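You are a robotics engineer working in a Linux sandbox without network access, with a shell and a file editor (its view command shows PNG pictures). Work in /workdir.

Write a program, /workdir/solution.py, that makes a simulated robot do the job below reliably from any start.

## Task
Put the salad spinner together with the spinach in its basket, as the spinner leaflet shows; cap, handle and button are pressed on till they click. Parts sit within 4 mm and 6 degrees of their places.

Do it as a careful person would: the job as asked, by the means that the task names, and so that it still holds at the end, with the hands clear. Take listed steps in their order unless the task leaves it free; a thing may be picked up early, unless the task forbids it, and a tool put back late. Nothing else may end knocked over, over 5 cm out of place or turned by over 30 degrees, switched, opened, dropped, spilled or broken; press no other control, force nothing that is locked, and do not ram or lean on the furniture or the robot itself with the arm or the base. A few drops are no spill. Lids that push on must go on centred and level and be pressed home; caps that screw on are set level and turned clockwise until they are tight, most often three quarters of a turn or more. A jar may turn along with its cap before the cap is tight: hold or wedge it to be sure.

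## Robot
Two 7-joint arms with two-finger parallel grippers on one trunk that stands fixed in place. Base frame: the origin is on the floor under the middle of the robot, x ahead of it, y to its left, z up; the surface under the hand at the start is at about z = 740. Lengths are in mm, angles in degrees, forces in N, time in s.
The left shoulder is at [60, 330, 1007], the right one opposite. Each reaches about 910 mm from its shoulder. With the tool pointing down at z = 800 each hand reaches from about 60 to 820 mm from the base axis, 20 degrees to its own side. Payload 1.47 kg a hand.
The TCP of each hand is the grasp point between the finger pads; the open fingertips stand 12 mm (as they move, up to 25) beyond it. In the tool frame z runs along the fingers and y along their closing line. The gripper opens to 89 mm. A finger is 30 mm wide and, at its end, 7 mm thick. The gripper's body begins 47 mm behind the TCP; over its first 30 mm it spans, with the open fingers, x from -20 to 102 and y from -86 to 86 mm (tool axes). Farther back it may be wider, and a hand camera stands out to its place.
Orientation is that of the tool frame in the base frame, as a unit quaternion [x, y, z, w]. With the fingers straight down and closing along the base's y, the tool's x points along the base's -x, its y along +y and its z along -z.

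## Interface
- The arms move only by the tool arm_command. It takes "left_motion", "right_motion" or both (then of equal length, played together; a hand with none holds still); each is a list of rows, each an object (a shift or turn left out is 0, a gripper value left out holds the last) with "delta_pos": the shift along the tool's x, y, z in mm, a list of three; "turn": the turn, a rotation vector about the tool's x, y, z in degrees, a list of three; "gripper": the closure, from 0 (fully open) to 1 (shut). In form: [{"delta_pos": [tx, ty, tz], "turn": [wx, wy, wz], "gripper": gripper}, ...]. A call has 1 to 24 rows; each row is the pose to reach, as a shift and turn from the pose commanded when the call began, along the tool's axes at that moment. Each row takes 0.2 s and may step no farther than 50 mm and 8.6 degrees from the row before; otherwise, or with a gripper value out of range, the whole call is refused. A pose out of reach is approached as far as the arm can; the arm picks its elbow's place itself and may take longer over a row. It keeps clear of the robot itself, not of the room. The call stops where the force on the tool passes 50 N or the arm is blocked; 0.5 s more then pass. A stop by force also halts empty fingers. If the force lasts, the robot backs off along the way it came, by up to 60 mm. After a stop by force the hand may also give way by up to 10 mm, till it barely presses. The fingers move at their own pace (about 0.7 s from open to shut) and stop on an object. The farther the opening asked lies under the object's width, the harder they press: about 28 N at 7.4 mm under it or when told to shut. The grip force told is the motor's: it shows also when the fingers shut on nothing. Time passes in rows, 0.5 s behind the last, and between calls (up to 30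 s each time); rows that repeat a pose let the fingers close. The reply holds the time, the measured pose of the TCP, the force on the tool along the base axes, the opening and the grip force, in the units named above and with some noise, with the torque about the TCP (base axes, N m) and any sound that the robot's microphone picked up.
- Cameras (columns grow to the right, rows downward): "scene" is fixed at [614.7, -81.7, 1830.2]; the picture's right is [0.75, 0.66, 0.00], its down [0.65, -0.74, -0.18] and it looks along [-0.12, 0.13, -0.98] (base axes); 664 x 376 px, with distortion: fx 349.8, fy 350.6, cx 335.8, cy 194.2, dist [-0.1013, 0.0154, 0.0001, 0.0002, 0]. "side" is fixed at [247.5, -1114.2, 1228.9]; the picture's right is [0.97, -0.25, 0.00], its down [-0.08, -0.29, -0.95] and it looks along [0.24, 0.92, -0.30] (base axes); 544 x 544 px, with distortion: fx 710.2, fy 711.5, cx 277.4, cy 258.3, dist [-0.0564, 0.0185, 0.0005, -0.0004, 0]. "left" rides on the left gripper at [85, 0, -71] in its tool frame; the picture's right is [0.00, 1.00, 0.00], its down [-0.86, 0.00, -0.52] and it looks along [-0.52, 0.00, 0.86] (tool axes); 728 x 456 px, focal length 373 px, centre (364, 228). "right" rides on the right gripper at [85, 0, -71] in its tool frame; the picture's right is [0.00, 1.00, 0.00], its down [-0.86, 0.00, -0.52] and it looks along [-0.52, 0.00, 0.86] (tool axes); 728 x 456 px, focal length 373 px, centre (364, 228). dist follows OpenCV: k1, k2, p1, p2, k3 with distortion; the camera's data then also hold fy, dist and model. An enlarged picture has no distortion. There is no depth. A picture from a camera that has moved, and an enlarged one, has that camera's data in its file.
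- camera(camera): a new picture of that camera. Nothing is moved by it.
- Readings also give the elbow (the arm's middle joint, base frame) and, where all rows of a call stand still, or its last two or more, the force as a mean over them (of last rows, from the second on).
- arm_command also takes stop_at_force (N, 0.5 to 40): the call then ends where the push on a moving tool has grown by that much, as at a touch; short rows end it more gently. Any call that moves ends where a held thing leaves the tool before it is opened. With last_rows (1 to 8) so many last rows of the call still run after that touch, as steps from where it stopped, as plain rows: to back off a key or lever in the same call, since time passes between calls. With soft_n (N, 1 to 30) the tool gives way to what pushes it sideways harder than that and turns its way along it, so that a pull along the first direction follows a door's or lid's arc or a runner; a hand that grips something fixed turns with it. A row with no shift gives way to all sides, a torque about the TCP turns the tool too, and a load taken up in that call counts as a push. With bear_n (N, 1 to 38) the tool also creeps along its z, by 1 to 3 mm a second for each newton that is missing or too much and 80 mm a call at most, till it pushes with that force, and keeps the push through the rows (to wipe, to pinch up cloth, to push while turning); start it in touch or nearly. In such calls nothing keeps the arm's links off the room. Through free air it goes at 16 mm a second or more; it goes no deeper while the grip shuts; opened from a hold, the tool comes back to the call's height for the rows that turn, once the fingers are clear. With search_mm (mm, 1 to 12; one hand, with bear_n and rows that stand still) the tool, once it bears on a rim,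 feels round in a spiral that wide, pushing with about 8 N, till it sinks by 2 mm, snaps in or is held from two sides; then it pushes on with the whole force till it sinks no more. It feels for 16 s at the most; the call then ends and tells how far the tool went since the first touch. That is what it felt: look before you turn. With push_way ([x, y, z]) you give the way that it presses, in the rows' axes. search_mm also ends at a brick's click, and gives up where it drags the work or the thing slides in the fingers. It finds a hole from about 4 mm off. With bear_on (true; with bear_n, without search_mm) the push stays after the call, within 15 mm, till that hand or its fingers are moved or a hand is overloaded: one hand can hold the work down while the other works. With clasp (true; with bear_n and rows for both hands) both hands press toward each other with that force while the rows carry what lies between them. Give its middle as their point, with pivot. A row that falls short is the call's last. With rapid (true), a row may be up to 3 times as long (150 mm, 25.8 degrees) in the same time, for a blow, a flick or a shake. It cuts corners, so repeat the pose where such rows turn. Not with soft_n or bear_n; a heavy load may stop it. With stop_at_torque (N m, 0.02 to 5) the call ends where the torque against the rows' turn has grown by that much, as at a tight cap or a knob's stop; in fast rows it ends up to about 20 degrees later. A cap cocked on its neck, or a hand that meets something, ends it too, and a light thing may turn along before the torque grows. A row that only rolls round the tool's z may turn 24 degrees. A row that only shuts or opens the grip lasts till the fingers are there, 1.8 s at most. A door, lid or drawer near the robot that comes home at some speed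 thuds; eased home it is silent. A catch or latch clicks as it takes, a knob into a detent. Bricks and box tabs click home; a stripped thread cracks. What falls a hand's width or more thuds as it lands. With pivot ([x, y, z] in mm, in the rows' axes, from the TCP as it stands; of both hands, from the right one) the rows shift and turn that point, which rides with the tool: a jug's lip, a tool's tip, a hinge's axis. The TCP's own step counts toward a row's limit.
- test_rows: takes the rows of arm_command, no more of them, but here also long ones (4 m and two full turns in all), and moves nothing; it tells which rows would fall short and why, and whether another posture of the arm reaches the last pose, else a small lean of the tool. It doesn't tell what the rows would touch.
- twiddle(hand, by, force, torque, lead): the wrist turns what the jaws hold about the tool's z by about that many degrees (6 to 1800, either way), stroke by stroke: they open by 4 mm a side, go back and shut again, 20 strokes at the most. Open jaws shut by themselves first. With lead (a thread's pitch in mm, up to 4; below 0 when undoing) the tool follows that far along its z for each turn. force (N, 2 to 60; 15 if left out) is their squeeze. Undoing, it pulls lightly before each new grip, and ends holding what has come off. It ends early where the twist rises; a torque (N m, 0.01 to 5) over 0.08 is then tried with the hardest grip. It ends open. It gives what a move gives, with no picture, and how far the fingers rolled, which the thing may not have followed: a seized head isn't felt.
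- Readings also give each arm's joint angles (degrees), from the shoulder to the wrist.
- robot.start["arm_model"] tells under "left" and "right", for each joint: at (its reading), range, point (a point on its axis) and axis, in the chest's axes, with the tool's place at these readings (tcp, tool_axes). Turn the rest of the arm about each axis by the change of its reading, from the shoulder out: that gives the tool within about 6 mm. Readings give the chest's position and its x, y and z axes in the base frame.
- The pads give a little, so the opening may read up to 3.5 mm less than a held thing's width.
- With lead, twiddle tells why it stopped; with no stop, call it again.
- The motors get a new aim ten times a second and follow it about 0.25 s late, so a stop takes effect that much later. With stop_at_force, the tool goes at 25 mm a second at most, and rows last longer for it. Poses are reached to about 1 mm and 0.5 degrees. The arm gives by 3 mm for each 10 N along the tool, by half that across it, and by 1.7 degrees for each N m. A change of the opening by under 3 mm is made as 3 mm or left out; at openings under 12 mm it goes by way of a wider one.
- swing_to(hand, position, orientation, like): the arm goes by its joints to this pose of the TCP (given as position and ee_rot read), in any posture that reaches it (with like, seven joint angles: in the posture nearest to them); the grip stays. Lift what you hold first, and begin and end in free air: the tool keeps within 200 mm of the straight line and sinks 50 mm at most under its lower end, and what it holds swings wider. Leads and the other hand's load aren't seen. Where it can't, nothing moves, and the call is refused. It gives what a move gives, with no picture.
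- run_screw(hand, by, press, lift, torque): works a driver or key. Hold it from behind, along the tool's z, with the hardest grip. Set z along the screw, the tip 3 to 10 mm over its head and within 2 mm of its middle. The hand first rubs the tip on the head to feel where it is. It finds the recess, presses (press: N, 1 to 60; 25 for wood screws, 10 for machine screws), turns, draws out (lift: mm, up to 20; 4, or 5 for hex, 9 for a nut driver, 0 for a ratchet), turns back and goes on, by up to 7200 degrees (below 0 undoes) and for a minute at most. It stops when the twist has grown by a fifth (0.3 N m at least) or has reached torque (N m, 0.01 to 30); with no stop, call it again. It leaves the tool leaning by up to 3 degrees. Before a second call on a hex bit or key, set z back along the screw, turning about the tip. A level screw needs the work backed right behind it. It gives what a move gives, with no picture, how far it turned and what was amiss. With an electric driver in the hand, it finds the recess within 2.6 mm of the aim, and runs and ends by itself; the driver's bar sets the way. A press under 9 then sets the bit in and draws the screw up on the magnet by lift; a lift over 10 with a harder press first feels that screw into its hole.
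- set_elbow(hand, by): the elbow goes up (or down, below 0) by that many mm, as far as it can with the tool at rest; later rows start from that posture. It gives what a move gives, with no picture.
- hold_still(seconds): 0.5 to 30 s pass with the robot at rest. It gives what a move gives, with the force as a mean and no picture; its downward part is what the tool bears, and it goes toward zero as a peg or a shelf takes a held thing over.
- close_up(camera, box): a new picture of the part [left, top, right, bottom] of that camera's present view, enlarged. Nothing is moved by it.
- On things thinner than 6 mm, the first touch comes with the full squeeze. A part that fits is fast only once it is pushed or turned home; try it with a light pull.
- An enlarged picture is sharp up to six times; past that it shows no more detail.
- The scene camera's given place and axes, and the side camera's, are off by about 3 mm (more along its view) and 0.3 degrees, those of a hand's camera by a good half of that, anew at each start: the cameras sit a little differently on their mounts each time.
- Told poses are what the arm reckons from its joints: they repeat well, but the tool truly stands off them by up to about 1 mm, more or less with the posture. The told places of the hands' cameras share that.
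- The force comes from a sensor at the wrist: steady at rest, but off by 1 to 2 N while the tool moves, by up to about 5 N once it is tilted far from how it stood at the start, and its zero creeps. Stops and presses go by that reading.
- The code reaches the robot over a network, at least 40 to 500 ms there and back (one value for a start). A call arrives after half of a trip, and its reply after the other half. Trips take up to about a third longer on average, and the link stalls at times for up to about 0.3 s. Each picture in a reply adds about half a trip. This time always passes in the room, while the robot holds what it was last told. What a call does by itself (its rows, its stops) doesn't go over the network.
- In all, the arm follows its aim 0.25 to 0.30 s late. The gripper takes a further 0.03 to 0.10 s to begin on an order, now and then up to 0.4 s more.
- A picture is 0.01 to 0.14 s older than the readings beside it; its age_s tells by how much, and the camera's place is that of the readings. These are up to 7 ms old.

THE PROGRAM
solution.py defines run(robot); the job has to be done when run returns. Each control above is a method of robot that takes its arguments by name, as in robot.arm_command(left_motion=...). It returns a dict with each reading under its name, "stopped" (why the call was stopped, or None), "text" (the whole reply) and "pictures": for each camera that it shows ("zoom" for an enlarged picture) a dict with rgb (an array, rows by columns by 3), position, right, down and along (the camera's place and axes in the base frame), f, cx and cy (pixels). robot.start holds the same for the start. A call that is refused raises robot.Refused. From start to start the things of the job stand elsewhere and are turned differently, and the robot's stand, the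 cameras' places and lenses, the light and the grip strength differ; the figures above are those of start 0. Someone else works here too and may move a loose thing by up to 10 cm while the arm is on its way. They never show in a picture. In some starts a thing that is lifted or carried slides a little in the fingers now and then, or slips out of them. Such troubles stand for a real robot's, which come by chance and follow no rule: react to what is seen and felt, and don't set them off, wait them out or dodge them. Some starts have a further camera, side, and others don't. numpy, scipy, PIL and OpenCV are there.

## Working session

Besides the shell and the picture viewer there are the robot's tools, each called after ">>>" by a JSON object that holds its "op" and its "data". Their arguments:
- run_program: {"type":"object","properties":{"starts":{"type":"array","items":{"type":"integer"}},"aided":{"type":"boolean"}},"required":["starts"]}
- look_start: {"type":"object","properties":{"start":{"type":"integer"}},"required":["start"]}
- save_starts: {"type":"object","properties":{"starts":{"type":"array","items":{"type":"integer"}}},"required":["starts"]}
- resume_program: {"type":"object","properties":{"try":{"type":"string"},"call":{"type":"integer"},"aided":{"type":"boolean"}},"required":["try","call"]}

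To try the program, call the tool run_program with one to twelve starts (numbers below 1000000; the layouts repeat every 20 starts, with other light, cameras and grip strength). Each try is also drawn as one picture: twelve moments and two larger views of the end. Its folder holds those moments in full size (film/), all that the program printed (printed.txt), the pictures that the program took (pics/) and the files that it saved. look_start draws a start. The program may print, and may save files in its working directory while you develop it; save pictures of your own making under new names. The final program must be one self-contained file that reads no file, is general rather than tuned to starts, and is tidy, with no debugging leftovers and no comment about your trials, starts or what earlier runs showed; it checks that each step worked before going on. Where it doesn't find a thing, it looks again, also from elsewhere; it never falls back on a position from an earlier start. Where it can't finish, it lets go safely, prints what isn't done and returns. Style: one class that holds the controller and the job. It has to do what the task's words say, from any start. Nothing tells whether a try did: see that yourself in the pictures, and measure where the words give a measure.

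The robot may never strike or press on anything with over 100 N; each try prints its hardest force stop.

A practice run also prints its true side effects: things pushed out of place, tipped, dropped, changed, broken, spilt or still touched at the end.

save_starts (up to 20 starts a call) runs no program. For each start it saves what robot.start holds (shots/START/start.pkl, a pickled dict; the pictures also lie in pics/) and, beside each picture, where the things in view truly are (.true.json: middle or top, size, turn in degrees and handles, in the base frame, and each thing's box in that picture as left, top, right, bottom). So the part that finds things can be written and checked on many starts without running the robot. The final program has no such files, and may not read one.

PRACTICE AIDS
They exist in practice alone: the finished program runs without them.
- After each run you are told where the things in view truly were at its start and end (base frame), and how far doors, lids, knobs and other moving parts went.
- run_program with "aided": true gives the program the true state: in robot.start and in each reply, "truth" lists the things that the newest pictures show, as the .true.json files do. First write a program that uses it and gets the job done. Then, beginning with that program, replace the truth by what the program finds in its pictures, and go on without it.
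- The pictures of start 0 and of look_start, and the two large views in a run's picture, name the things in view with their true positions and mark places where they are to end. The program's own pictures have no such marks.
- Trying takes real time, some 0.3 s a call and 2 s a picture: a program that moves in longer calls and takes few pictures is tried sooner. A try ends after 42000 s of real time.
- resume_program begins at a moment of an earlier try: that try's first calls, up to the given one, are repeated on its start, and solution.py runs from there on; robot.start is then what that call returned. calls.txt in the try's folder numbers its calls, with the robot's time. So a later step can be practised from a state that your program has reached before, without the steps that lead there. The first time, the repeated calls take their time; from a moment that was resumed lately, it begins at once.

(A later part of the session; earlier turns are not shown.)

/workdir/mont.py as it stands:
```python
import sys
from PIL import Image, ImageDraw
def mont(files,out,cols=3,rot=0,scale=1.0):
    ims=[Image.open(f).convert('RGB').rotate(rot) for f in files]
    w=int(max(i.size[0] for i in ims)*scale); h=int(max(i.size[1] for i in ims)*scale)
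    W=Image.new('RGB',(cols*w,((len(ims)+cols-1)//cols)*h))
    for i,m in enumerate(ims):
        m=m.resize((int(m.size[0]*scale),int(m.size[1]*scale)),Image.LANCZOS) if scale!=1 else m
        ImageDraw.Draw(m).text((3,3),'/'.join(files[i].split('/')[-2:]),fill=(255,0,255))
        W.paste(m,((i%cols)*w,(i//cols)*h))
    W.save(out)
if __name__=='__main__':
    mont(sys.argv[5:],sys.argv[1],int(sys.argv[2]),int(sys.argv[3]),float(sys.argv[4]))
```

```bash
cd /workdir && cat lib2.py && cat mk.sh && cat solution.py | tail -120 && cat t7.py
```

```text
import pickle
DOWN=np.diag([-1.,1.,-1.])
SH={'left':np.array([60,330,1007.]),'right':np.array([60,-330,1007.])}
def down(p,yaw,pitch=0): return frame(p,turn(yaw*Z)@DOWN@turn(pitch*Y))
class Ex:
    def __init__(s,robot):
        s.r=robot; s.st=dict(robot.start); s.aim={h:s.tool(h) for h in SH}; s.T={}; s.note(robot.start); s.k=0
    def note(s,r):
        tr=r.get('truth') or []
        for n in set(t['name'] for t in tr): s.T[n.split()[-1]]=[t for t in tr if t['name']==n]
    def t(s,n,i=0):
        t=s.T[n][i]; return np.array([*t['centre'][:2],t['foot_top_z'][0]]),t['yaw']
    def show(s,*ns):
        for n in ns:
            for t in s.T[n]: print('   TRUTH',n,t['centre'],t['yaw'],t['tilt'],t['foot_top_z'],{k:v for k,v in t.items() if k not in('name','centre','yaw','tilt','foot_top_z','box','size')})
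    def tool(s,h): return frame(s.st[h+'_position'],Rotation.from_quat(s.st[h+'_ee_rot']).as_matrix())
    def az(s,h,p): return bearing(p[:3,3]-SH[h])
    def play(s,h,poses,g=None,verbose=False,**kw):
        for i in range(0,len(poses),20):
            b=poses[i:i+20]; back=inverse(s.aim[h])
            rows=[dict(delta_pos=(back@p)[:3,3].tolist(),turn=turn_of(back@p).tolist()) for p in b]
            if g is not None:
                for r in rows: r['gripper']=g
            r=s.r.arm_command(**{h+'_motion':rows},**kw); s.st.update(r); s.note(r)
            extra=[l for l in r['text'].split('\n') if not l.startswith(('left_','right_','time','chest','left joints','right joints'))]
            print(h[0],np.round(b[-1][:3,3],1),'->',r[h+'_position'],'F',r[h+'_contact_force'],'o',r[h+'_opening'],r[h+'_grip_force'],'J',*np.round(r[h+'_joint angles']).astype(int).tolist(),[e[:150] for e in extra] or '')
            if verbose: print(r['text'])
            if r['stopped'] or 'bear_n' in kw or 'soft_n' in kw:
                s.aim[h]=s.tool(h); return r['stopped']
            s.aim[h]=b[-1]
    def line(s,h,b,step=40,dyaw=0,**kw):
        a=s.aim[h]; w=turn_of(a[:3,:3].T@turn(-dyaw*Z)@b[:3,:3]); d=b[:3,3]-a[:3,3]
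        n=max(1,int(np.ceil(max(np.linalg.norm(d)/step,(abs(dyaw)+np.linalg.norm(w))/8))))
        return s.play(h,[frame(a[:3,3]+d*t,turn(dyaw*t*Z)@a[:3,:3]@turn(w*t)) for t in np.arange(1,n+1)/n],**kw)
    def wound(s,h,p): 
        az=s.az(h,p); return az+(bearing(p[:3,1])-90-az)%360
    def go(s,h,b,**kw): return s.line(h,b,dyaw=s.wound(h,b)-s.wound(h,s.aim[h]),**kw)
    def travel(s,h,b,z=900,**kw):
        a=s.aim[h]
        if a[2,3]<z-1: s.line(h,shifted(a,Z*(z-a[2,3])),step=25)
        s.go(h,shifted(b,Z*max(0,z-b[2,3])),step=30,**kw)
        if b[2,3]<z: s.line(h,b,step=25)
    def fine(s,h,b):
        for i in range(3):
            e=b[:3,3]-s.tool(h)[:3,3]
            if np.linalg.norm(e)<0.5: break
            s.play(h,[shifted(s.aim[h],e)]*2)
    def rel(s,h,d,step=25,**kw): return s.line(h,shifted(s.aim[h],np.array(d,float)),step=step,**kw)
    def grip(s,h,o): s.play(h,[s.aim[h]],g=float(np.clip(1-o/88.8,0,1)))
    def cam(s,c,name):
        r=s.r.camera(camera=c); s.note(r); s.save(r['pictures'][c],name,c,r)
    def save(s,pic,name,c,r):
        s.k+=1; name='%02d_%s'%(s.k,name)
        cv2.imwrite(name+'.png',pic['rgb'][:,:,::-1]); pickle.dump(dict(pic,tool=s.tool(c) if c in SH else None,opening=s.st.get(c+'_opening'),truth=r.get('truth')),open(name+'.pkl','wb'))
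    def zoom(s,h,P,hw,name):
        T=s.tool(h); R=T[:3,:3]; A=np.array([[0,1,0],[-.8563,0,-.5165],[-.5165,0,.8563]])@R.T
        l=A@(np.array(P)-apply(T,[85,0,-71])); u,v=373.4*l[:2]/l[2]+[364,228]
        w=min(max(hw*373.4/l[2],60.7),364); hh=w*456/728; u=np.clip(u,w,728-w); v=np.clip(v,hh,456-hh)
        r=s.r.close_up(camera=h,box=[round(u-w),round(v-hh),round(u+w),round(v+hh)]); s.note(r); s.save(r['pictures']['zoom'],name,h,r)
    def watch(s,h,P,dist=450,elev=35):
        side=1 if h=='left' else -1
        R=down([0,0,0],-90*side,-(59-elev))[:3,:3]
        if (R@[-.5165,0,.8563])[2]<-np.sin(np.radians(elev))-0.05: R=down([0,0,0],-90*side,59-elev)[:3,:3]
        return frame(np.array(P)-R@(np.array([85,0,-71])+dist*np.array([-.5165,0,.8563])),R)
def pick(x,h,P,yaw,tipz,w,name,tip=25):
    x.travel(h,down(P+[0,0,tipz+tip+45],yaw),g=1-(w+9)/88.8); x.fine(h,down(P+[0,0,tipz+tip+45],yaw))
    x.rel(h,[0,0,-25]); x.rel(h,[0,0,-20],step=3,stop_at_force=3)
    x.grip(h,0); hold=inverse(x.tool(h))@upright(P)
    x.rel(h,[0,0,25],step=10); x.zoom(h,P+[0,0,35],60,name+'_held'); return hold
def centre(x,h,name,Q,off=np.zeros(3)):
    P,_=x.t(name); d=np.array([*(Q-P-off)[:2],0]); print('d',d); x.fine(h,shifted(x.tool(h),d))
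def first(x):
    L,R='left','right'
    B,_=x.t('bowl')
    x.travel(R,x.watch(R,B+[0,0,95]),z=1000)
    P,_=x.t('basket'); yaw=70
    pick(x,L,P,yaw,4.5,21,'basket')
    x.travel(L,down(B+[0,0,165],yaw-30)); x.zoom(R,B+[0,0,110],190,'basket_hover'); B,_=x.t('bowl'); centre(x,L,'basket',B)
    x.rel(L,[0,0,-100]); x.rel(L,[0,0,-35],step=2,stop_at_force=3)
    x.grip(L,33); x.rel(L,[0,0,120]); x.cam(L,'basket_done'); x.show('basket','bowl')
    x.cam('scene','scene')
    P,py=x.t('disc'); yaw=py+180
    pick(x,L,P,yaw,25,8,'disc')
    x.travel(L,down(B+[0,0,185],yaw)); x.zoom(R,B+[0,0,110],150,'disc_hover'); centre(x,L,'disc',B)
    x.rel(L,[0,0,-45]); x.rel(L,[0,0,-25],step=2,stop_at_force=3)
    x.grip(L,20); x.rel(L,[0,0,80]); x.cam(L,'disc_done'); x.show('disc','basket','bowl')
    x.travel(L,x.watch(L,B+[0,0,95]),z=960); x.grip(L,88)
    x.cam('scene','scene'); x.cam(R,'r')
    P,ly=x.t('lid'); u=heading(ly)
    pick(x,R,P-50*u,-180,11.5,29,'lid')
    x.travel(R,down(B-50*u+[0,0,135+36.5],-180)); x.zoom(L,B+[0,0,110],150,'lid_hover'); centre(x,R,'lid',B)
    x.rel(R,[0,0,-20]); x.rel(R,[0,0,-35],step=2,stop_at_force=3)
    x.grip(R,38); x.rel(R,[0,0,70]); x.cam(R,'lid_done'); x.show('lid','disc','basket','bowl')
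    C,ly=x.t('lid'); u=heading(ly); D,dy=x.t('disc')
    x.cam('scene','scene')
    P,py=x.t('gear'); yaw=-90+wrap(py,90)
    pick(x,R,P,yaw,7.5,24,'gear')
    x.travel(R,down(D+[0,0,43+25+32],-90+wrap(dy,90))); x.zoom(R,D+[0,0,50],60,'gear_hover')
    centre(x,R,'gear',D)
    x.rel(R,[0,0,-20]); x.rel(R,[0,0,-30],step=2,stop_at_force=3)
    x.grip(R,33); x.rel(R,[0,0,50]); x.zoom(R,D+[0,0,30],60,'gear_done'); x.show('gear','disc','lid')
    x.cam('scene','scene')
    P,py=x.t('wheel'); off=180 if abs(wrap(py-20))<50 else 0
    pick(x,R,P+20.65*heading(py),py+off,15,7,'wheel')
    A=C+42.5*u
    x.travel(R,down(A+20.65*u+[0,0,33.4+45+40],ly+off)); x.zoom(R,A+[0,0,40],70,'wheel_hover')
    centre(x,R,'wheel',A)
    x.rel(R,[0,0,-40]); x.rel(R,[0,0,-32],step=2,stop_at_force=3)
    x.grip(R,18); x.rel(R,[0,0,50]); x.zoom(R,A+[0,0,20],70,'wheel_done'); x.show('wheel','gear','disc','lid')
    x.cam('scene','scene')
    P,py=x.t('cap')
    pick(x,R,P,-90,7.5,19,'cap')
    x.travel(R,down(A+[0,0,33.4+15+32],ly)); x.zoom(R,A+[0,0,40],50,'cap_hover')
    centre(x,R,'cap',A)
    x.rel(R,[0,0,-10]); x.rel(R,[0,0,-20],step=2,stop_at_force=3); x.zoom(R,A+[0,0,30],40,'cap_in'); x.show('cap')
    x.grip(R,28); x.rel(R,[0,0,40]); x.zoom(R,A+[0,0,30],60,'cap_done'); x.show('cap','wheel','gear','disc','lid')
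def press(x,h,P,yaw,name):
    x.travel(h,down(P+[0,0,25+15],yaw),z=P[2]+50); x.grip(h,0)
    x.rel(h,[0,0,-22],step=2,stop_at_force=3)
    for f in (8,14,20,28,37):
        x.play(h,[x.aim[h]]*8,bear_n=f,soft_n=1); x.zoom(h,P,40,name+'_press'); x.show(name,'bowl','wheel')
    x.play(h,[x.aim[h]]*8,bear_n=1,soft_n=1)
    x.rel(h,[0,0,30]); x.aim[h]=x.tool(h); x.zoom(h,P,60,name+'_pressed'); x.show(name,'lid','bowl')
#!/bin/bash
cat src/a_geometry.py src/b_shapes.py lib2.py - > solution.py
    def travel(s,h,b,z=900,**kw):
        a=s.aim[h]
        if a[2,3]<z-1: s.line(h,shifted(a,Z*(z-a[2,3])),step=25)
        s.go(h,shifted(b,Z*max(0,z-b[2,3])),step=30,**kw)
        if b[2,3]<z: s.line(h,b,step=25)
    def fine(s,h,b):
        for i in range(3):
            e=b[:3,3]-s.tool(h)[:3,3]
            if np.linalg.norm(e)<0.5: break
            s.play(h,[shifted(s.aim[h],e)]*2)
    def rel(s,h,d,step=25,**kw): return s.line(h,shifted(s.aim[h],np.array(d,float)),step=step,**kw)
    def grip(s,h,o): s.play(h,[s.aim[h]],g=float(np.clip(1-o/88.8,0,1)))
    def cam(s,c,name):
        r=s.r.camera(camera=c); s.note(r); s.save(r['pictures'][c],name,c,r)
    def save(s,pic,name,c,r):
        s.k+=1; name='%02d_%s'%(s.k,name)
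        cv2.imwrite(name+'.png',pic['rgb'][:,:,::-1]); pickle.dump(dict(pic,tool=s.tool(c) if c in SH else None,opening=s.st.get(c+'_opening'),truth=r.get('truth')),open(name+'.pkl','wb'))
    def zoom(s,h,P,hw,name):
        T=s.tool(h); R=T[:3,:3]; A=np.array([[0,1,0],[-.8563,0,-.5165],[-.5165,0,.8563]])@R.T
        l=A@(np.array(P)-apply(T,[85,0,-71])); u,v=373.4*l[:2]/l[2]+[364,228]
        w=min(max(hw*373.4/l[2],60.7),364); hh=w*456/728; u=np.clip(u,w,728-w); v=np.clip(v,hh,456-hh)
        r=s.r.close_up(camera=h,box=[round(u-w),round(v-hh),round(u+w),round(v+hh)]); s.note(r); s.save(r['pictures']['zoom'],name,h,r)
    def watch(s,h,P,dist=450,elev=35):
        side=1 if h=='left' else -1
        R=down([0,0,0],-90*side,-(59-elev))[:3,:3]
        if (R@[-.5165,0,.8563])[2]<-np.sin(np.radians(elev))-0.05: R=down([0,0,0],-90*side,59-elev)[:3,:3]
        return frame(np.array(P)-R@(np.array([85,0,-71])+dist*np.array([-.5165,0,.8563])),R)
def pick(x,h,P,yaw,tipz,w,name,tip=25):
    x.travel(h,down(P+[0,0,tipz+tip+45],yaw),g=1-(w+9)/88.8); x.fine(h,down(P+[0,0,tipz+tip+45],yaw))
    x.rel(h,[0,0,-25]); x.rel(h,[0,0,-20],step=3,stop_at_force=3)
    x.grip(h,0); hold=inverse(x.tool(h))@upright(P)
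    x.rel(h,[0,0,25],step=10); x.zoom(h,P+[0,0,35],60,name+'_held'); return hold
def centre(x,h,name,Q,off=np.zeros(3)):
    P,_=x.t(name); d=np.array([*(Q-P-off)[:2],0]); print('d',d); x.fine(h,shifted(x.tool(h),d))
def first(x):
    L,R='left','right'
    B,_=x.t('bowl')
    x.travel(R,x.watch(R,B+[0,0,95]),z=1000)
    P,_=x.t('basket'); yaw=70
    pick(x,L,P,yaw,4.5,21,'basket')
    x.travel(L,down(B+[0,0,165],yaw-30)); x.zoom(R,B+[0,0,110],190,'basket_hover'); B,_=x.t('bowl'); centre(x,L,'basket',B)
    x.rel(L,[0,0,-100]); x.rel(L,[0,0,-35],step=2,stop_at_force=3)
    x.grip(L,33); x.rel(L,[0,0,120]); x.cam(L,'basket_done'); x.show('basket','bowl')
    x.cam('scene','scene')
    P,py=x.t('disc'); yaw=py+180
    pick(x,L,P,yaw,25,8,'disc')
    x.travel(L,down(B+[0,0,185],yaw)); x.zoom(R,B+[0,0,110],150,'disc_hover'); centre(x,L,'disc',B)
    x.rel(L,[0,0,-45]); x.rel(L,[0,0,-25],step=2,stop_at_force=3)
    x.grip(L,20); x.rel(L,[0,0,80]); x.cam(L,'disc_done'); x.show('disc','basket','bowl')
    x.travel(L,x.watch(L,B+[0,0,95]),z=960); x.grip(L,88)
    x.cam('scene','scene'); x.cam(R,'r')
    P,ly=x.t('lid'); u=heading(ly)
    pick(x,R,P-50*u,-180,11.5,29,'lid')
    x.travel(R,down(B-50*u+[0,0,135+36.5],-180)); x.zoom(L,B+[0,0,110],150,'lid_hover'); centre(x,R,'lid',B)
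    x.rel(R,[0,0,-20]); x.rel(R,[0,0,-35],step=2,stop_at_force=3)
    x.grip(R,38); x.rel(R,[0,0,70]); x.cam(R,'lid_done'); x.show('lid','disc','basket','bowl')
    C,ly=x.t('lid'); u=heading(ly); D,dy=x.t('disc')
    x.cam('scene','scene')
    P,py=x.t('gear'); yaw=-90+wrap(py,90)
    pick(x,R,P,yaw,7.5,24,'gear')
    x.travel(R,down(D+[0,0,43+25+32],-90+wrap(dy,90))); x.zoom(R,D+[0,0,50],60,'gear_hover')
    centre(x,R,'gear',D)
    x.rel(R,[0,0,-20]); x.rel(R,[0,0,-30],step=2,stop_at_force=3)
    x.grip(R,33); x.rel(R,[0,0,50]); x.zoom(R,D+[0,0,30],60,'gear_done'); x.show('gear','disc','lid')
    x.cam('scene','scene')
    P,py=x.t('wheel'); off=180 if abs(wrap(py-20))<50 else 0
    pick(x,R,P+20.65*heading(py),py+off,15,7,'wheel')
    A=C+42.5*u
    x.travel(R,down(A+20.65*u+[0,0,33.4+45+40],ly+off)); x.zoom(R,A+[0,0,40],70,'wheel_hover')
    centre(x,R,'wheel',A)
    x.rel(R,[0,0,-40]); x.rel(R,[0,0,-32],step=2,stop_at_force=3)
    x.grip(R,18); x.rel(R,[0,0,50]); x.zoom(R,A+[0,0,20],70,'wheel_done'); x.show('wheel','gear','disc','lid')
    x.cam('scene','scene')
    P,py=x.t('cap')
    pick(x,R,P,-90,7.5,19,'cap')
    x.travel(R,down(A+[0,0,33.4+15+32],ly)); x.zoom(R,A+[0,0,40],50,'cap_hover')
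    centre(x,R,'cap',A)
    x.rel(R,[0,0,-10]); x.rel(R,[0,0,-20],step=2,stop_at_force=3); x.zoom(R,A+[0,0,30],40,'cap_in'); x.show('cap')
    x.grip(R,28); x.rel(R,[0,0,40]); x.zoom(R,A+[0,0,30],60,'cap_done'); x.show('cap','wheel','gear','disc','lid')
def press(x,h,P,yaw,name):
    x.travel(h,down(P+[0,0,25+15],yaw),z=P[2]+50); x.grip(h,0)
    x.rel(h,[0,0,-22],step=2,stop_at_force=3)
    for f in (8,14,20,28,37):
        x.play(h,[x.aim[h]]*8,bear_n=f,soft_n=1); x.zoom(h,P,40,name+'_press'); x.show(name,'bowl','wheel')
    x.play(h,[x.aim[h]]*8,bear_n=1,soft_n=1)
    x.rel(h,[0,0,30]); x.aim[h]=x.tool(h); x.zoom(h,P,60,name+'_pressed'); x.show(name,'lid','bowl')
def run(robot):
    x=Ex(robot); L,R='left','right'
    hy=x.T['handle'][0]['yaw']+180
    first(x)
    C,ly=x.t('lid'); u=heading(ly); A=C+42.5*u
    press(x,R,A+[0,0,40],-90,'cap')
    x.cam('scene','scene')
    t=x.T['handle'][0]; P=np.array(t['centre']); x.show('handle')
    a=heading(hy); G=P+6*a; G[2]=747+25
    yaw=hy+180
    x.travel(R,down(G+[0,0,50],yaw),g=1-31/88.8); x.zoom(R,P,40,'handle'); x.show('handle')
    P=np.array(x.T['handle'][0]['centre']); G[:2]=(P+6*a)[:2]; x.fine(R,down(G+[0,0,50],yaw))
    x.rel(R,[0,0,-30]); x.rel(R,[0,0,-20],step=2,stop_at_force=3); x.grip(R,0); T0=x.tool(R)
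    x.rel(R,[0,0,30],step=10); x.zoom(R,P+[0,0,30],40,'handle_held'); x.show('handle')
    Rh=turn(hy*Z)@turn(84*Y); hold=inverse(T0)@frame(P-Rh@[0,0,18],Rh)
    W,wy=x.t('wheel'); pin=W+20.65*heading(wy)+[0,0,27]
    x.travel(R,down(pin+[0,-60,110],-90),z=950)
    best=min((upright(pin+[0,0,20],k)@inverse(hold) for k in range(0,360,2)),key=lambda T:-T[1,2])
    x.line(R,shifted(best,[0,-40,30]),step=30); x.zoom(R,pin+[0,0,15],90,'handle_high'); x.line(R,best)
    x.zoom(R,pin+[0,0,15],70,'handle_hover'); x.zoom(L,pin+[0,0,15],70,'handle_hover'); x.show('handle','wheel')
    P=np.array(x.T['handle'][0]['centre']); d=np.array([*(pin-P)[:2],0]); x.fine(R,shifted(x.tool(R),d))
    x.rel(R,[0,0,-15]); x.rel(R,[0,0,-25],step=2,stop_at_force=3); x.zoom(R,pin,50,'handle_in'); x.show('handle','wheel')
    x.grip(R,34); x.rel(R,[0,-40,20]); x.zoom(R,pin,60,'handle_done'); x.show('handle','wheel')
    x.line(R,down(pin+[0,-60,110],-90),step=30)
    P,_=x.t('handle'); press(x,R,P+[0,0,36],-180,'handle')
    x.cam('scene','scene')
    P,_=x.t('button'); pick(x,R,P,-90,18,26,'button')
    S=C-50*u
    x.travel(R,down(S+[0,0,26+20+43],-90),z=940); x.zoom(R,S+[0,0,30],60,'button_hover'); centre(x,R,'button',S)
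    x.rel(R,[0,0,-15]); x.rel(R,[0,0,-30],step=2,stop_at_force=3); x.zoom(R,S+[0,0,30],50,'button_in'); x.show('button')
    x.grip(R,36); x.rel(R,[0,0,40]); x.zoom(R,S+[0,0,30],60,'button_done'); x.show('button')
    P,_=x.t('button'); press(x,R,P+[0,0,30],-90,'button')
    x.rel(R,[0,0,50]); x.zoom(L,C+[0,0,20],110,'end')
    x.go(L,x.watch(L,C+[0,0,20],380,0)); x.zoom(L,C+[0,0,20],105,'end_side')
from models import *
fs=[('014_start10','*basket_hover',['bowl','basket']),('010_start2','03_basket_hover',['bowl','basket']),('014_start10','*disc_hover',['bowl','basket','disc']),('014_start10','*lid_hover',['bowl','lid']),('014_start10','*basket_done',['bowl','basket']),('014_start10','*lid_done',['lid','disc']),('014_start10','*_end',['lid','wheel','gear','cap','handle']),('014_start10','*cap_hover',['wheel','cap','lid']),('014_start10','*button_hover',['lid','button'])]
ims=[]
import time
for r,g,ks in fs:
    v=loadx(glob.glob(f'runs/{r}/{g}.pkl')[0]); P=tp(v); items=[]
    for k in ks:
        if k not in P: print('no',k); continue
        t=time.time(); f=fit([v],S[k],P[k],[3,3,3,.01,.01,2 if k in('lid','disc','gear','wheel') else .01],[(S[j],P[j]) for j in P if j!=k and j!='spinach'],reach=3)
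        pts,al=contour(v,S[k],f.pose,[(S[j],P[j]) for j in P if j!=k])
        print(g,k,f.pose[:3,3]-P[k][:3,3],round(f.found,2),f.doubt,round(edge_score(v,apply(f.pose,pts),al@f.pose[:3,:3].T,1.0),2),round(time.time()-t,2)); items.append((S[k],f.pose))
    ims.append(overlay(v,items,items))
sheet(ims,'v.png',3,0.9)
```

```bash
cd /workdir && python3 mont.py v.png 2 0 1 start0/pics/000_scene.png start0/pics/000_side.png start0/pics/000_left.png start0/pics/000_right.png; ls runs runs/014_start10 runs/003* runs/002*; cat shots/0/pics/000_scene.true.json | head -60
```

```text
runs:
002_start0
003_start0
004_start0
005_start0
006_start0
007_start0
008_start19
009_start19
010_start2
011_start2
012_start2
013_start6
014_start10

runs/002_start0:
calls.txt
film
film.png
leaf.pkl
leaf.png
leaf0.pkl
leaf0.png
leaf1.pkl
leaf1.png
leaf2.pkl
leaf2.png
leaf3.pkl
leaf3.png
pics
printed.txt
solution.py

runs/003_start0:
basket_obl.pkl
basket_obl.png
basket_obl2.pkl
basket_obl2.png
basket_top.pkl
basket_top.png
basket_top2.pkl
basket_top2.png
bowl_obl.pkl
bowl_obl.png
bowl_obl2.pkl
bowl_obl2.png
bowl_top.pkl
bowl_top.png
bowl_top2.pkl
bowl_top2.png
button_obl.pkl
button_obl.png
button_top.pkl
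button_top.png
calls.txt
cap_obl.pkl
cap_obl.png
cap_top.pkl
cap_top.png
disc_obl.pkl
disc_obl.png
disc_obl2.pkl
disc_obl2.png
disc_top.pkl
disc_top.png
disc_top2.pkl
disc_top2.png
film
film.png
gear_obl.pkl
gear_obl.png
gear_top.pkl
gear_top.png
handle_obl.pkl
handle_obl.png
handle_top.pkl
handle_top.png
leaf0.pkl
leaf0.png
leaf1.pkl
leaf1.png
leaf2.pkl
leaf2.png
leaf3.pkl
leaf3.png
leaf4.pkl
leaf4.png
leaf5.pkl
leaf5.png
leaf6.pkl
leaf6.png
leaf7.pkl
leaf7.png
leaf8.pkl
leaf8.png
lid_obl.pkl
lid_obl.png
lid_obl2.pkl
lid_obl2.png
lid_top.pkl
lid_top.png
lid_top2.pkl
lid_top2.png
pics
printed.txt
solution.py
wheel_obl.pkl
wheel_obl.png
wheel_top.pkl
wheel_top.png

runs/014_start10:
01_basket_held.pkl
01_basket_held.png
02_basket_hover.pkl
02_basket_hover.png
03_basket_done.pkl
03_basket_done.png
04_scene.pkl
04_scene.png
05_disc_held.pkl
05_disc_held.png
06_disc_hover.pkl
06_disc_hover.png
07_disc_done.pkl
07_disc_done.png
08_scene.pkl
08_scene.png
09_r.pkl
09_r.png
10_lid_held.pkl
10_lid_held.png
11_lid_hover.pkl
11_lid_hover.png
12_lid_done.pkl
12_lid_done.png
13_scene.pkl
13_scene.png
14_gear_held.pkl
14_gear_held.png
15_gear_hover.pkl
15_gear_hover.png
16_gear_done.pkl
16_gear_done.png
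17_scene.pkl
17_scene.png
18_wheel_held.pkl
18_wheel_held.png
19_wheel_hover.pkl
19_wheel_hover.png
20_wheel_done.pkl
20_wheel_done.png
21_scene.pkl
21_scene.png
22_cap_held.pkl
22_cap_held.png
23_cap_hover.pkl
23_cap_hover.png
24_cap_in.pkl
24_cap_in.png
25_cap_done.pkl
25_cap_done.png
26_cap_press.pkl
26_cap_press.png
27_cap_press.pkl
27_cap_press.png
28_cap_press.pkl
28_cap_press.png
29_cap_press.pkl
29_cap_press.png
30_cap_press.pkl
30_cap_press.png
31_cap_pressed.pkl
31_cap_pressed.png
32_scene.pkl
32_scene.png
33_handle.pkl
33_handle.png
34_handle_held.pkl
34_handle_held.png
35_handle_high.pkl
35_handle_high.png
36_handle_hover.pkl
36_handle_hover.png
37_handle_hover.pkl
37_handle_hover.png
38_handle_in.pkl
38_handle_in.png
39_handle_done.pkl
39_handle_done.png
40_handle_press.pkl
40_handle_press.png
41_handle_press.pkl
41_handle_press.png
42_handle_press.pkl
42_handle_press.png
43_handle_press.pkl
43_handle_press.png
44_handle_press.pkl
44_handle_press.png
45_handle_pressed.pkl
45_handle_pressed.png
46_scene.pkl
46_scene.png
47_button_held.pkl
47_button_held.png
48_button_hover.pkl
48_button_hover.png
49_button_in.pkl
49_button_in.png
50_button_done.pkl
50_button_done.png
51_button_press.pkl
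51_button_press.png
52_button_press.pkl
52_button_press.png
53_button_press.pkl
53_button_press.png
54_button_press.pkl
54_button_press.png
55_button_press.pkl
55_button_press.png
56_button_pressed.pkl
56_button_pressed.png
57_end.pkl
57_end.png
58_end_side.pkl
58_end_side.png
calls.txt
film
film.png
pics
printed.txt
solution.py
{"time_s": 0.0, "things": [{"name": "spinner bowl", "centre": [584.0, 96.0, 788.0], "size": [172.0, 172.0, 95.0], "yaw": -92.0, "tilt": 0, "foot_top_z": [740.0, 835.0], "box": [338, 174, 397, 233]}, {"name": "spinner basket", "centre": [614.0, 298.0, 780.0], "size": [148.0, 148.0, 72.0], "yaw": -90.0, "tilt": 0, "foot_top_z": [744.0, 816.0], "box": [393, 136, 442, 185]}, {"name": "bunch of fresh spinach", "centre": [659.0, 424.0, 764.0], "size": [40.0, 40.0, 40.0], "yaw": 21.0, "tilt": 0, "foot_top_z": [744.0, 784.0], "box": [441, 139, 456, 152]}, {"name": "bunch of fresh spinach", "centre": [588.0, 425.0, 764.0], "size": [40.0, 40.0, 40.0], "yaw": -30.0, "tilt": 0, "foot_top_z": [744.0, 784.0], "box": [424, 124, 439, 138]}, {"name": "bunch of fresh spinach", "centre": [449.0, 229.0, 764.0], "size": [40.0, 40.0, 40.0], "yaw": -46.0, "tilt": 0, "foot_top_z": [744.0, 784.0], "box": [353, 140, 366, 154]}, {"name": "drive disc", "centre": [480.0, 402.0, 765.0], "size": [150.0, 150.0, 43.0], "yaw": -90.0, "tilt": 0, "foot_top_z": [744.0, 787.0], "box": [378, 96, 423, 138]}, {"name": "spinner lid", "centre": [601.0, -148.0, 760.0], "size": [178.0, 174.0, 33.0], "yaw": -90.0, "tilt": 0, "foot_top_z": [744.0, 777.0], "box": [287, 241, 346, 301]}, {"name": "small gear", "centre": [545.0, -300.0, 752.0], "size": [23.0, 23.0, 16.0], "yaw": 61.0, "tilt": 0, "foot_top_z": [744.0, 760.0], "box": [265, 293, 275, 302]}, {"name": "crank wheel", "centre": [459.0,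 -154.0, 757.0], "size": [58.0, 58.0, 27.0], "yaw": -159.0, "tilt": 0, "foot_top_z": [744.0, 771.0], "box": [271, 232, 291, 251]}, {"name": "axle cap", "centre": [655.0, -282.0, 751.0], "size": [19.0, 19.0, 15.0], "yaw": 177.0, "tilt": 0, "foot_top_z": [744.0, 759.0], "box": [298, 314, 304, 321]}, {"name": "crank handle", "centre": [411.0, -278.0, 755.0], "size": [23.0, 23.0, 36.0], "yaw": -115.0, "tilt": 84, "foot_top_z": [742.0, 768.0], "box": [236, 256, 249, 267]}, {"name": "brake button", "centre": [459.0, -322.0, 759.0], "size": [26.0, 26.0, 30.0], "yaw": 1.0, "tilt": 0, "foot_top_z": [744.0, 774.0], "box": [238, 279, 248, 289]}, {"name": "grey tray", "centre": [548.0, -190.0, 745.0], "size": [290.0, 310.0, 11.0], "yaw": -90.0, "tilt": 0, "foot_top_z": [740.0, 751.0], "box": [227, 204, 363, 340]}, {"name": "grey tray", "centre": [548.0, 350.0, 745.0], "size": [290.0, 310.0, 11.0], "yaw": -90.0, "tilt": 0, "foot_top_z": [740.0, 751.0], "box": [343, 83, 469, 204]}]}
```

View /workdir/v.png

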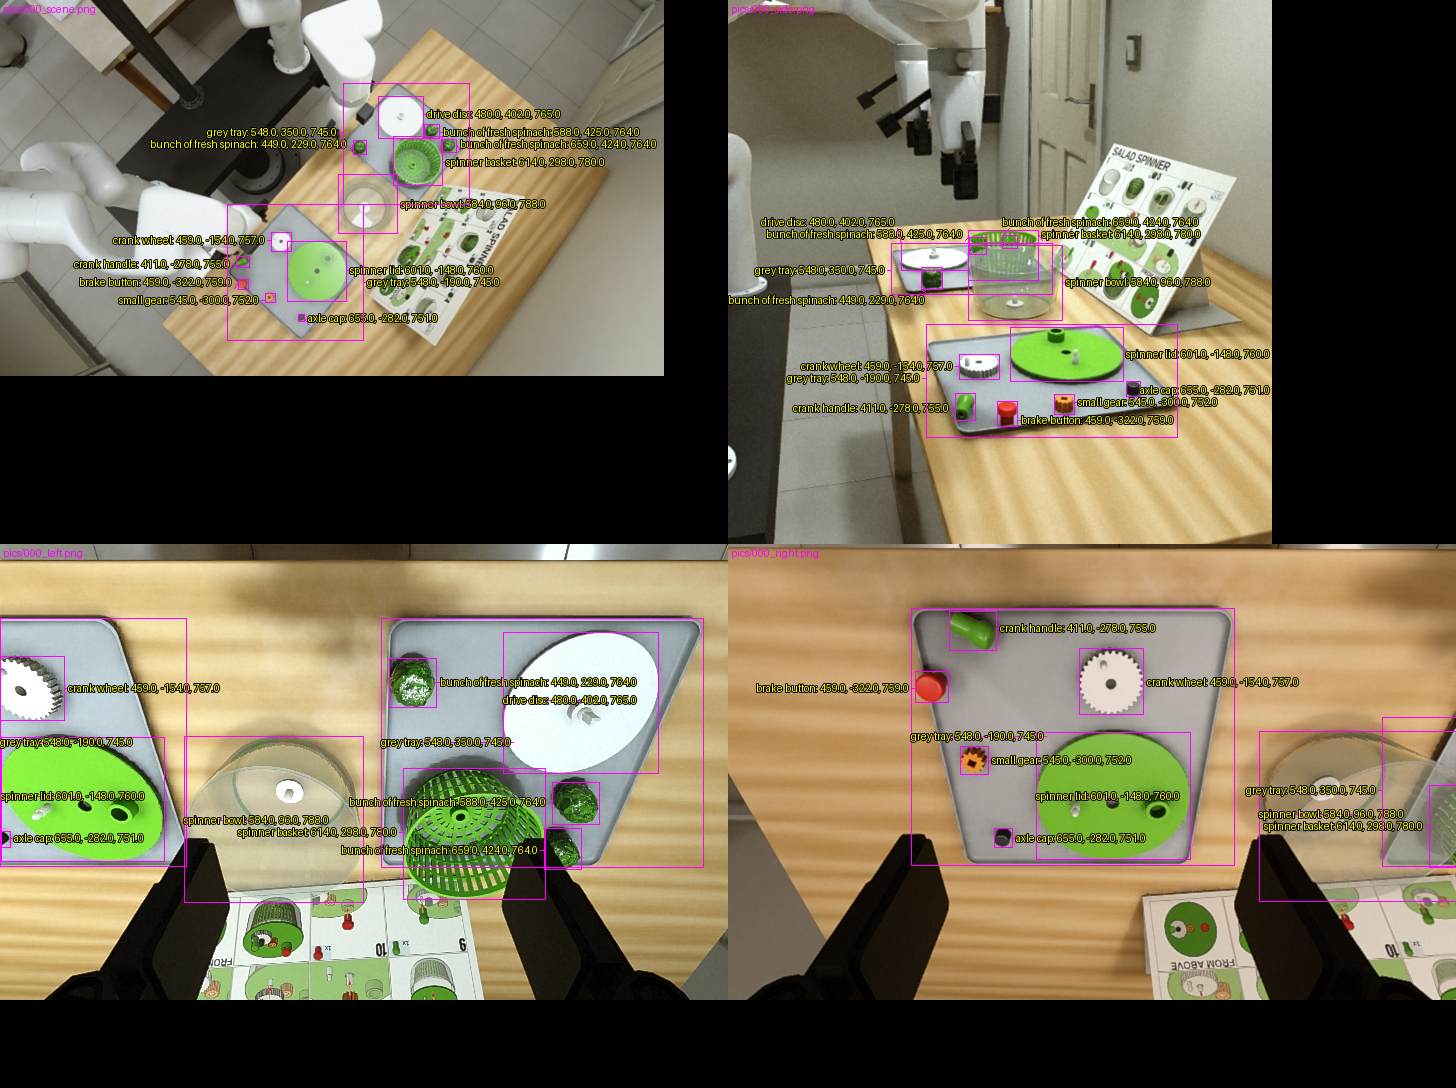

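```bash
cd /workdir && ls shots/3/pics && python3 mont.py v.png 4 0 0.55 shots/{0..19}/pics/000_right.png && python3 mont.py v2.png 4 0 0.55 shots/{0..19}/pics/000_left.png
```

```text
000_left.json
000_left.png
000_left.true.json
000_right.json
000_right.png
000_right.true.json
000_scene.json
000_scene.png
000_scene.true.json
000_side.json
000_side.png
000_side.true.json
```

View /workdir/v.png

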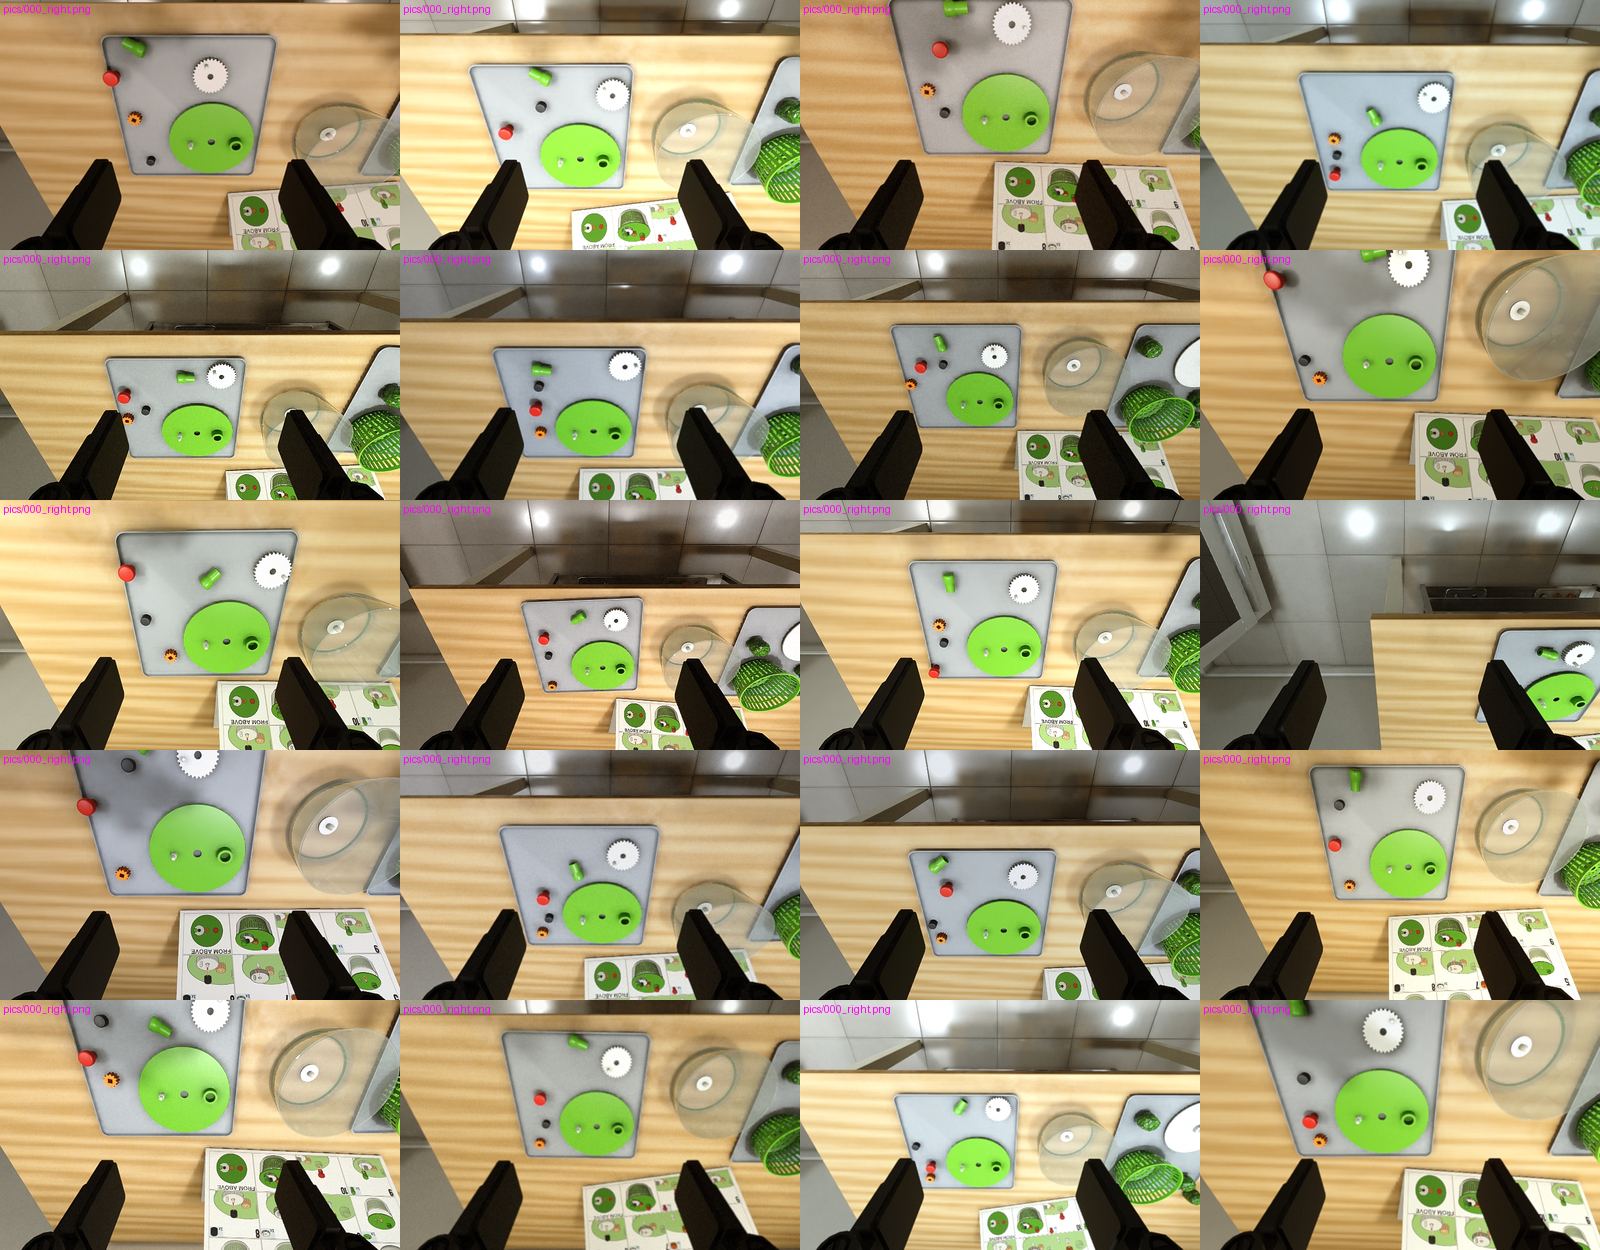

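View /workdir/v2.png

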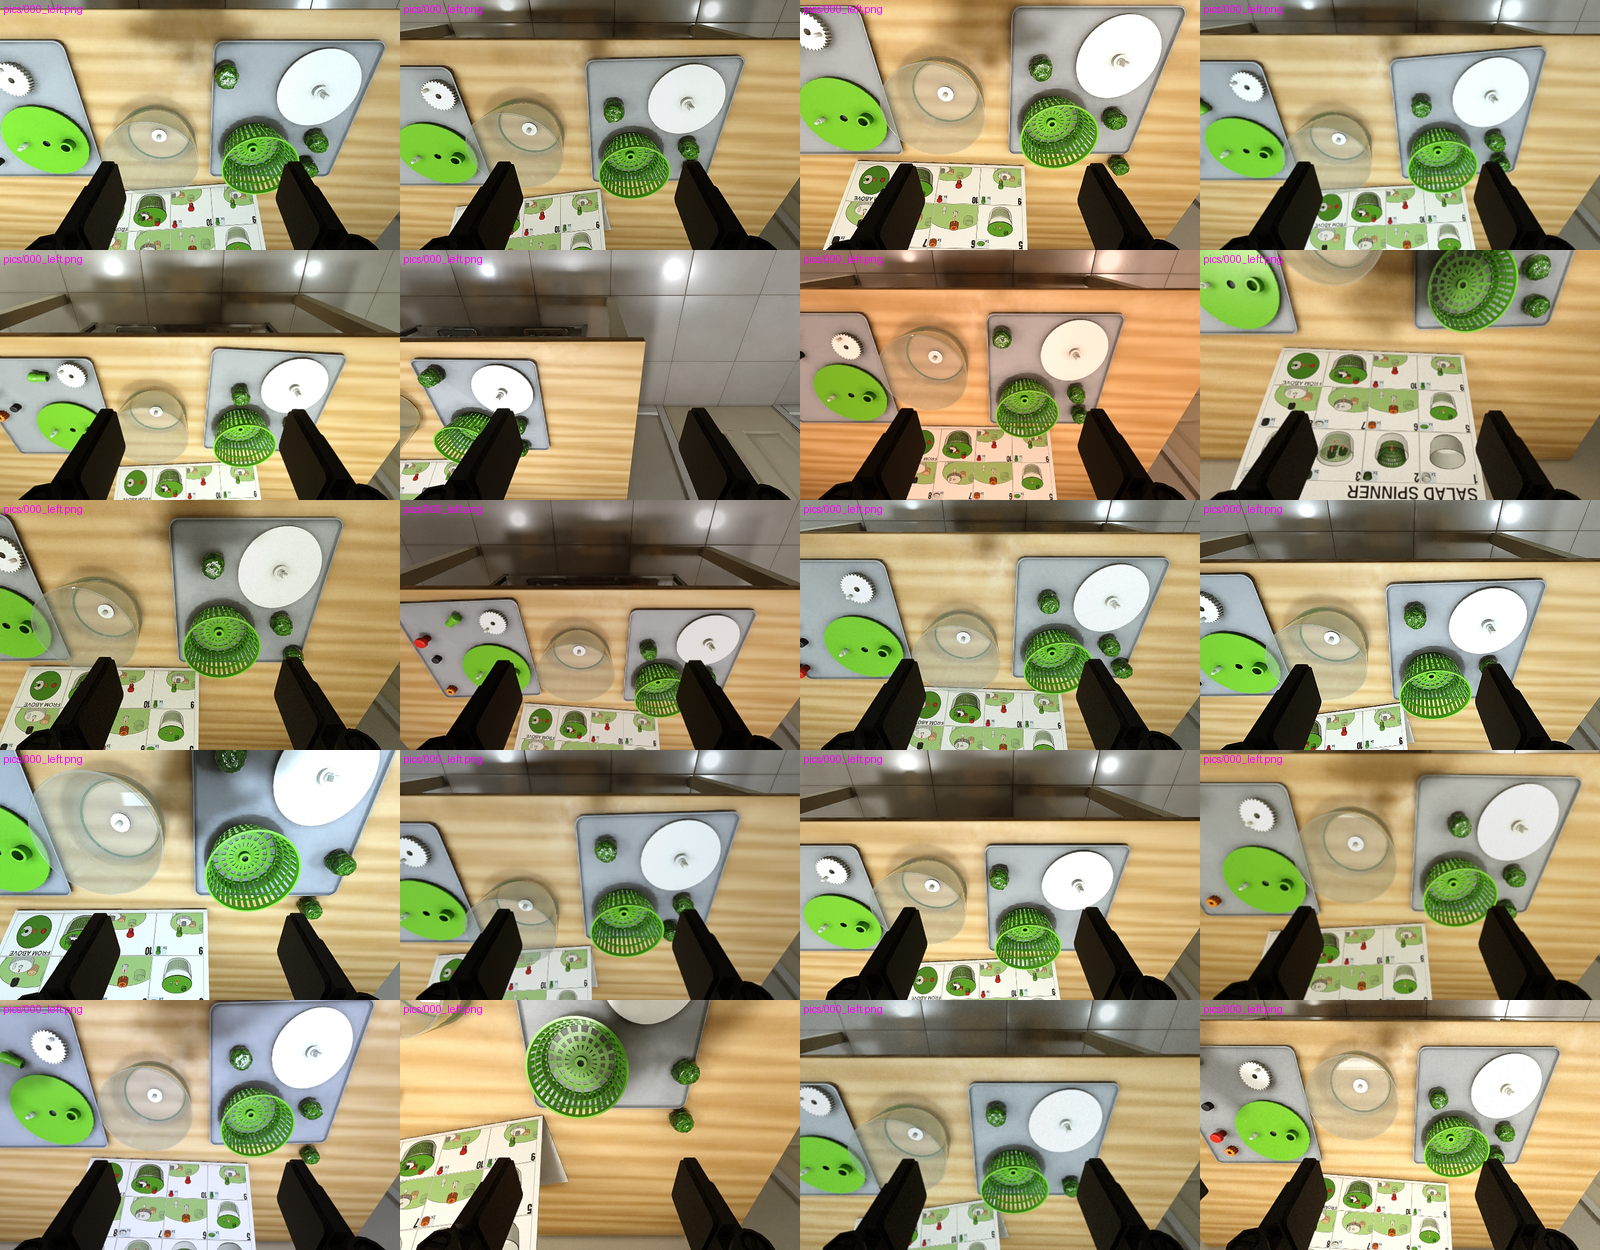

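```bash
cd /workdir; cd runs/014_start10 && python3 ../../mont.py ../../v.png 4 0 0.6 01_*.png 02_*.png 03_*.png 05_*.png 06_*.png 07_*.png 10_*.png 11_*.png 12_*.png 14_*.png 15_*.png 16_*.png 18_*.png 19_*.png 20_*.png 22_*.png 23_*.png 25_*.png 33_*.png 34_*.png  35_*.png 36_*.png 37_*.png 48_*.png
```

```text
(no output)
```

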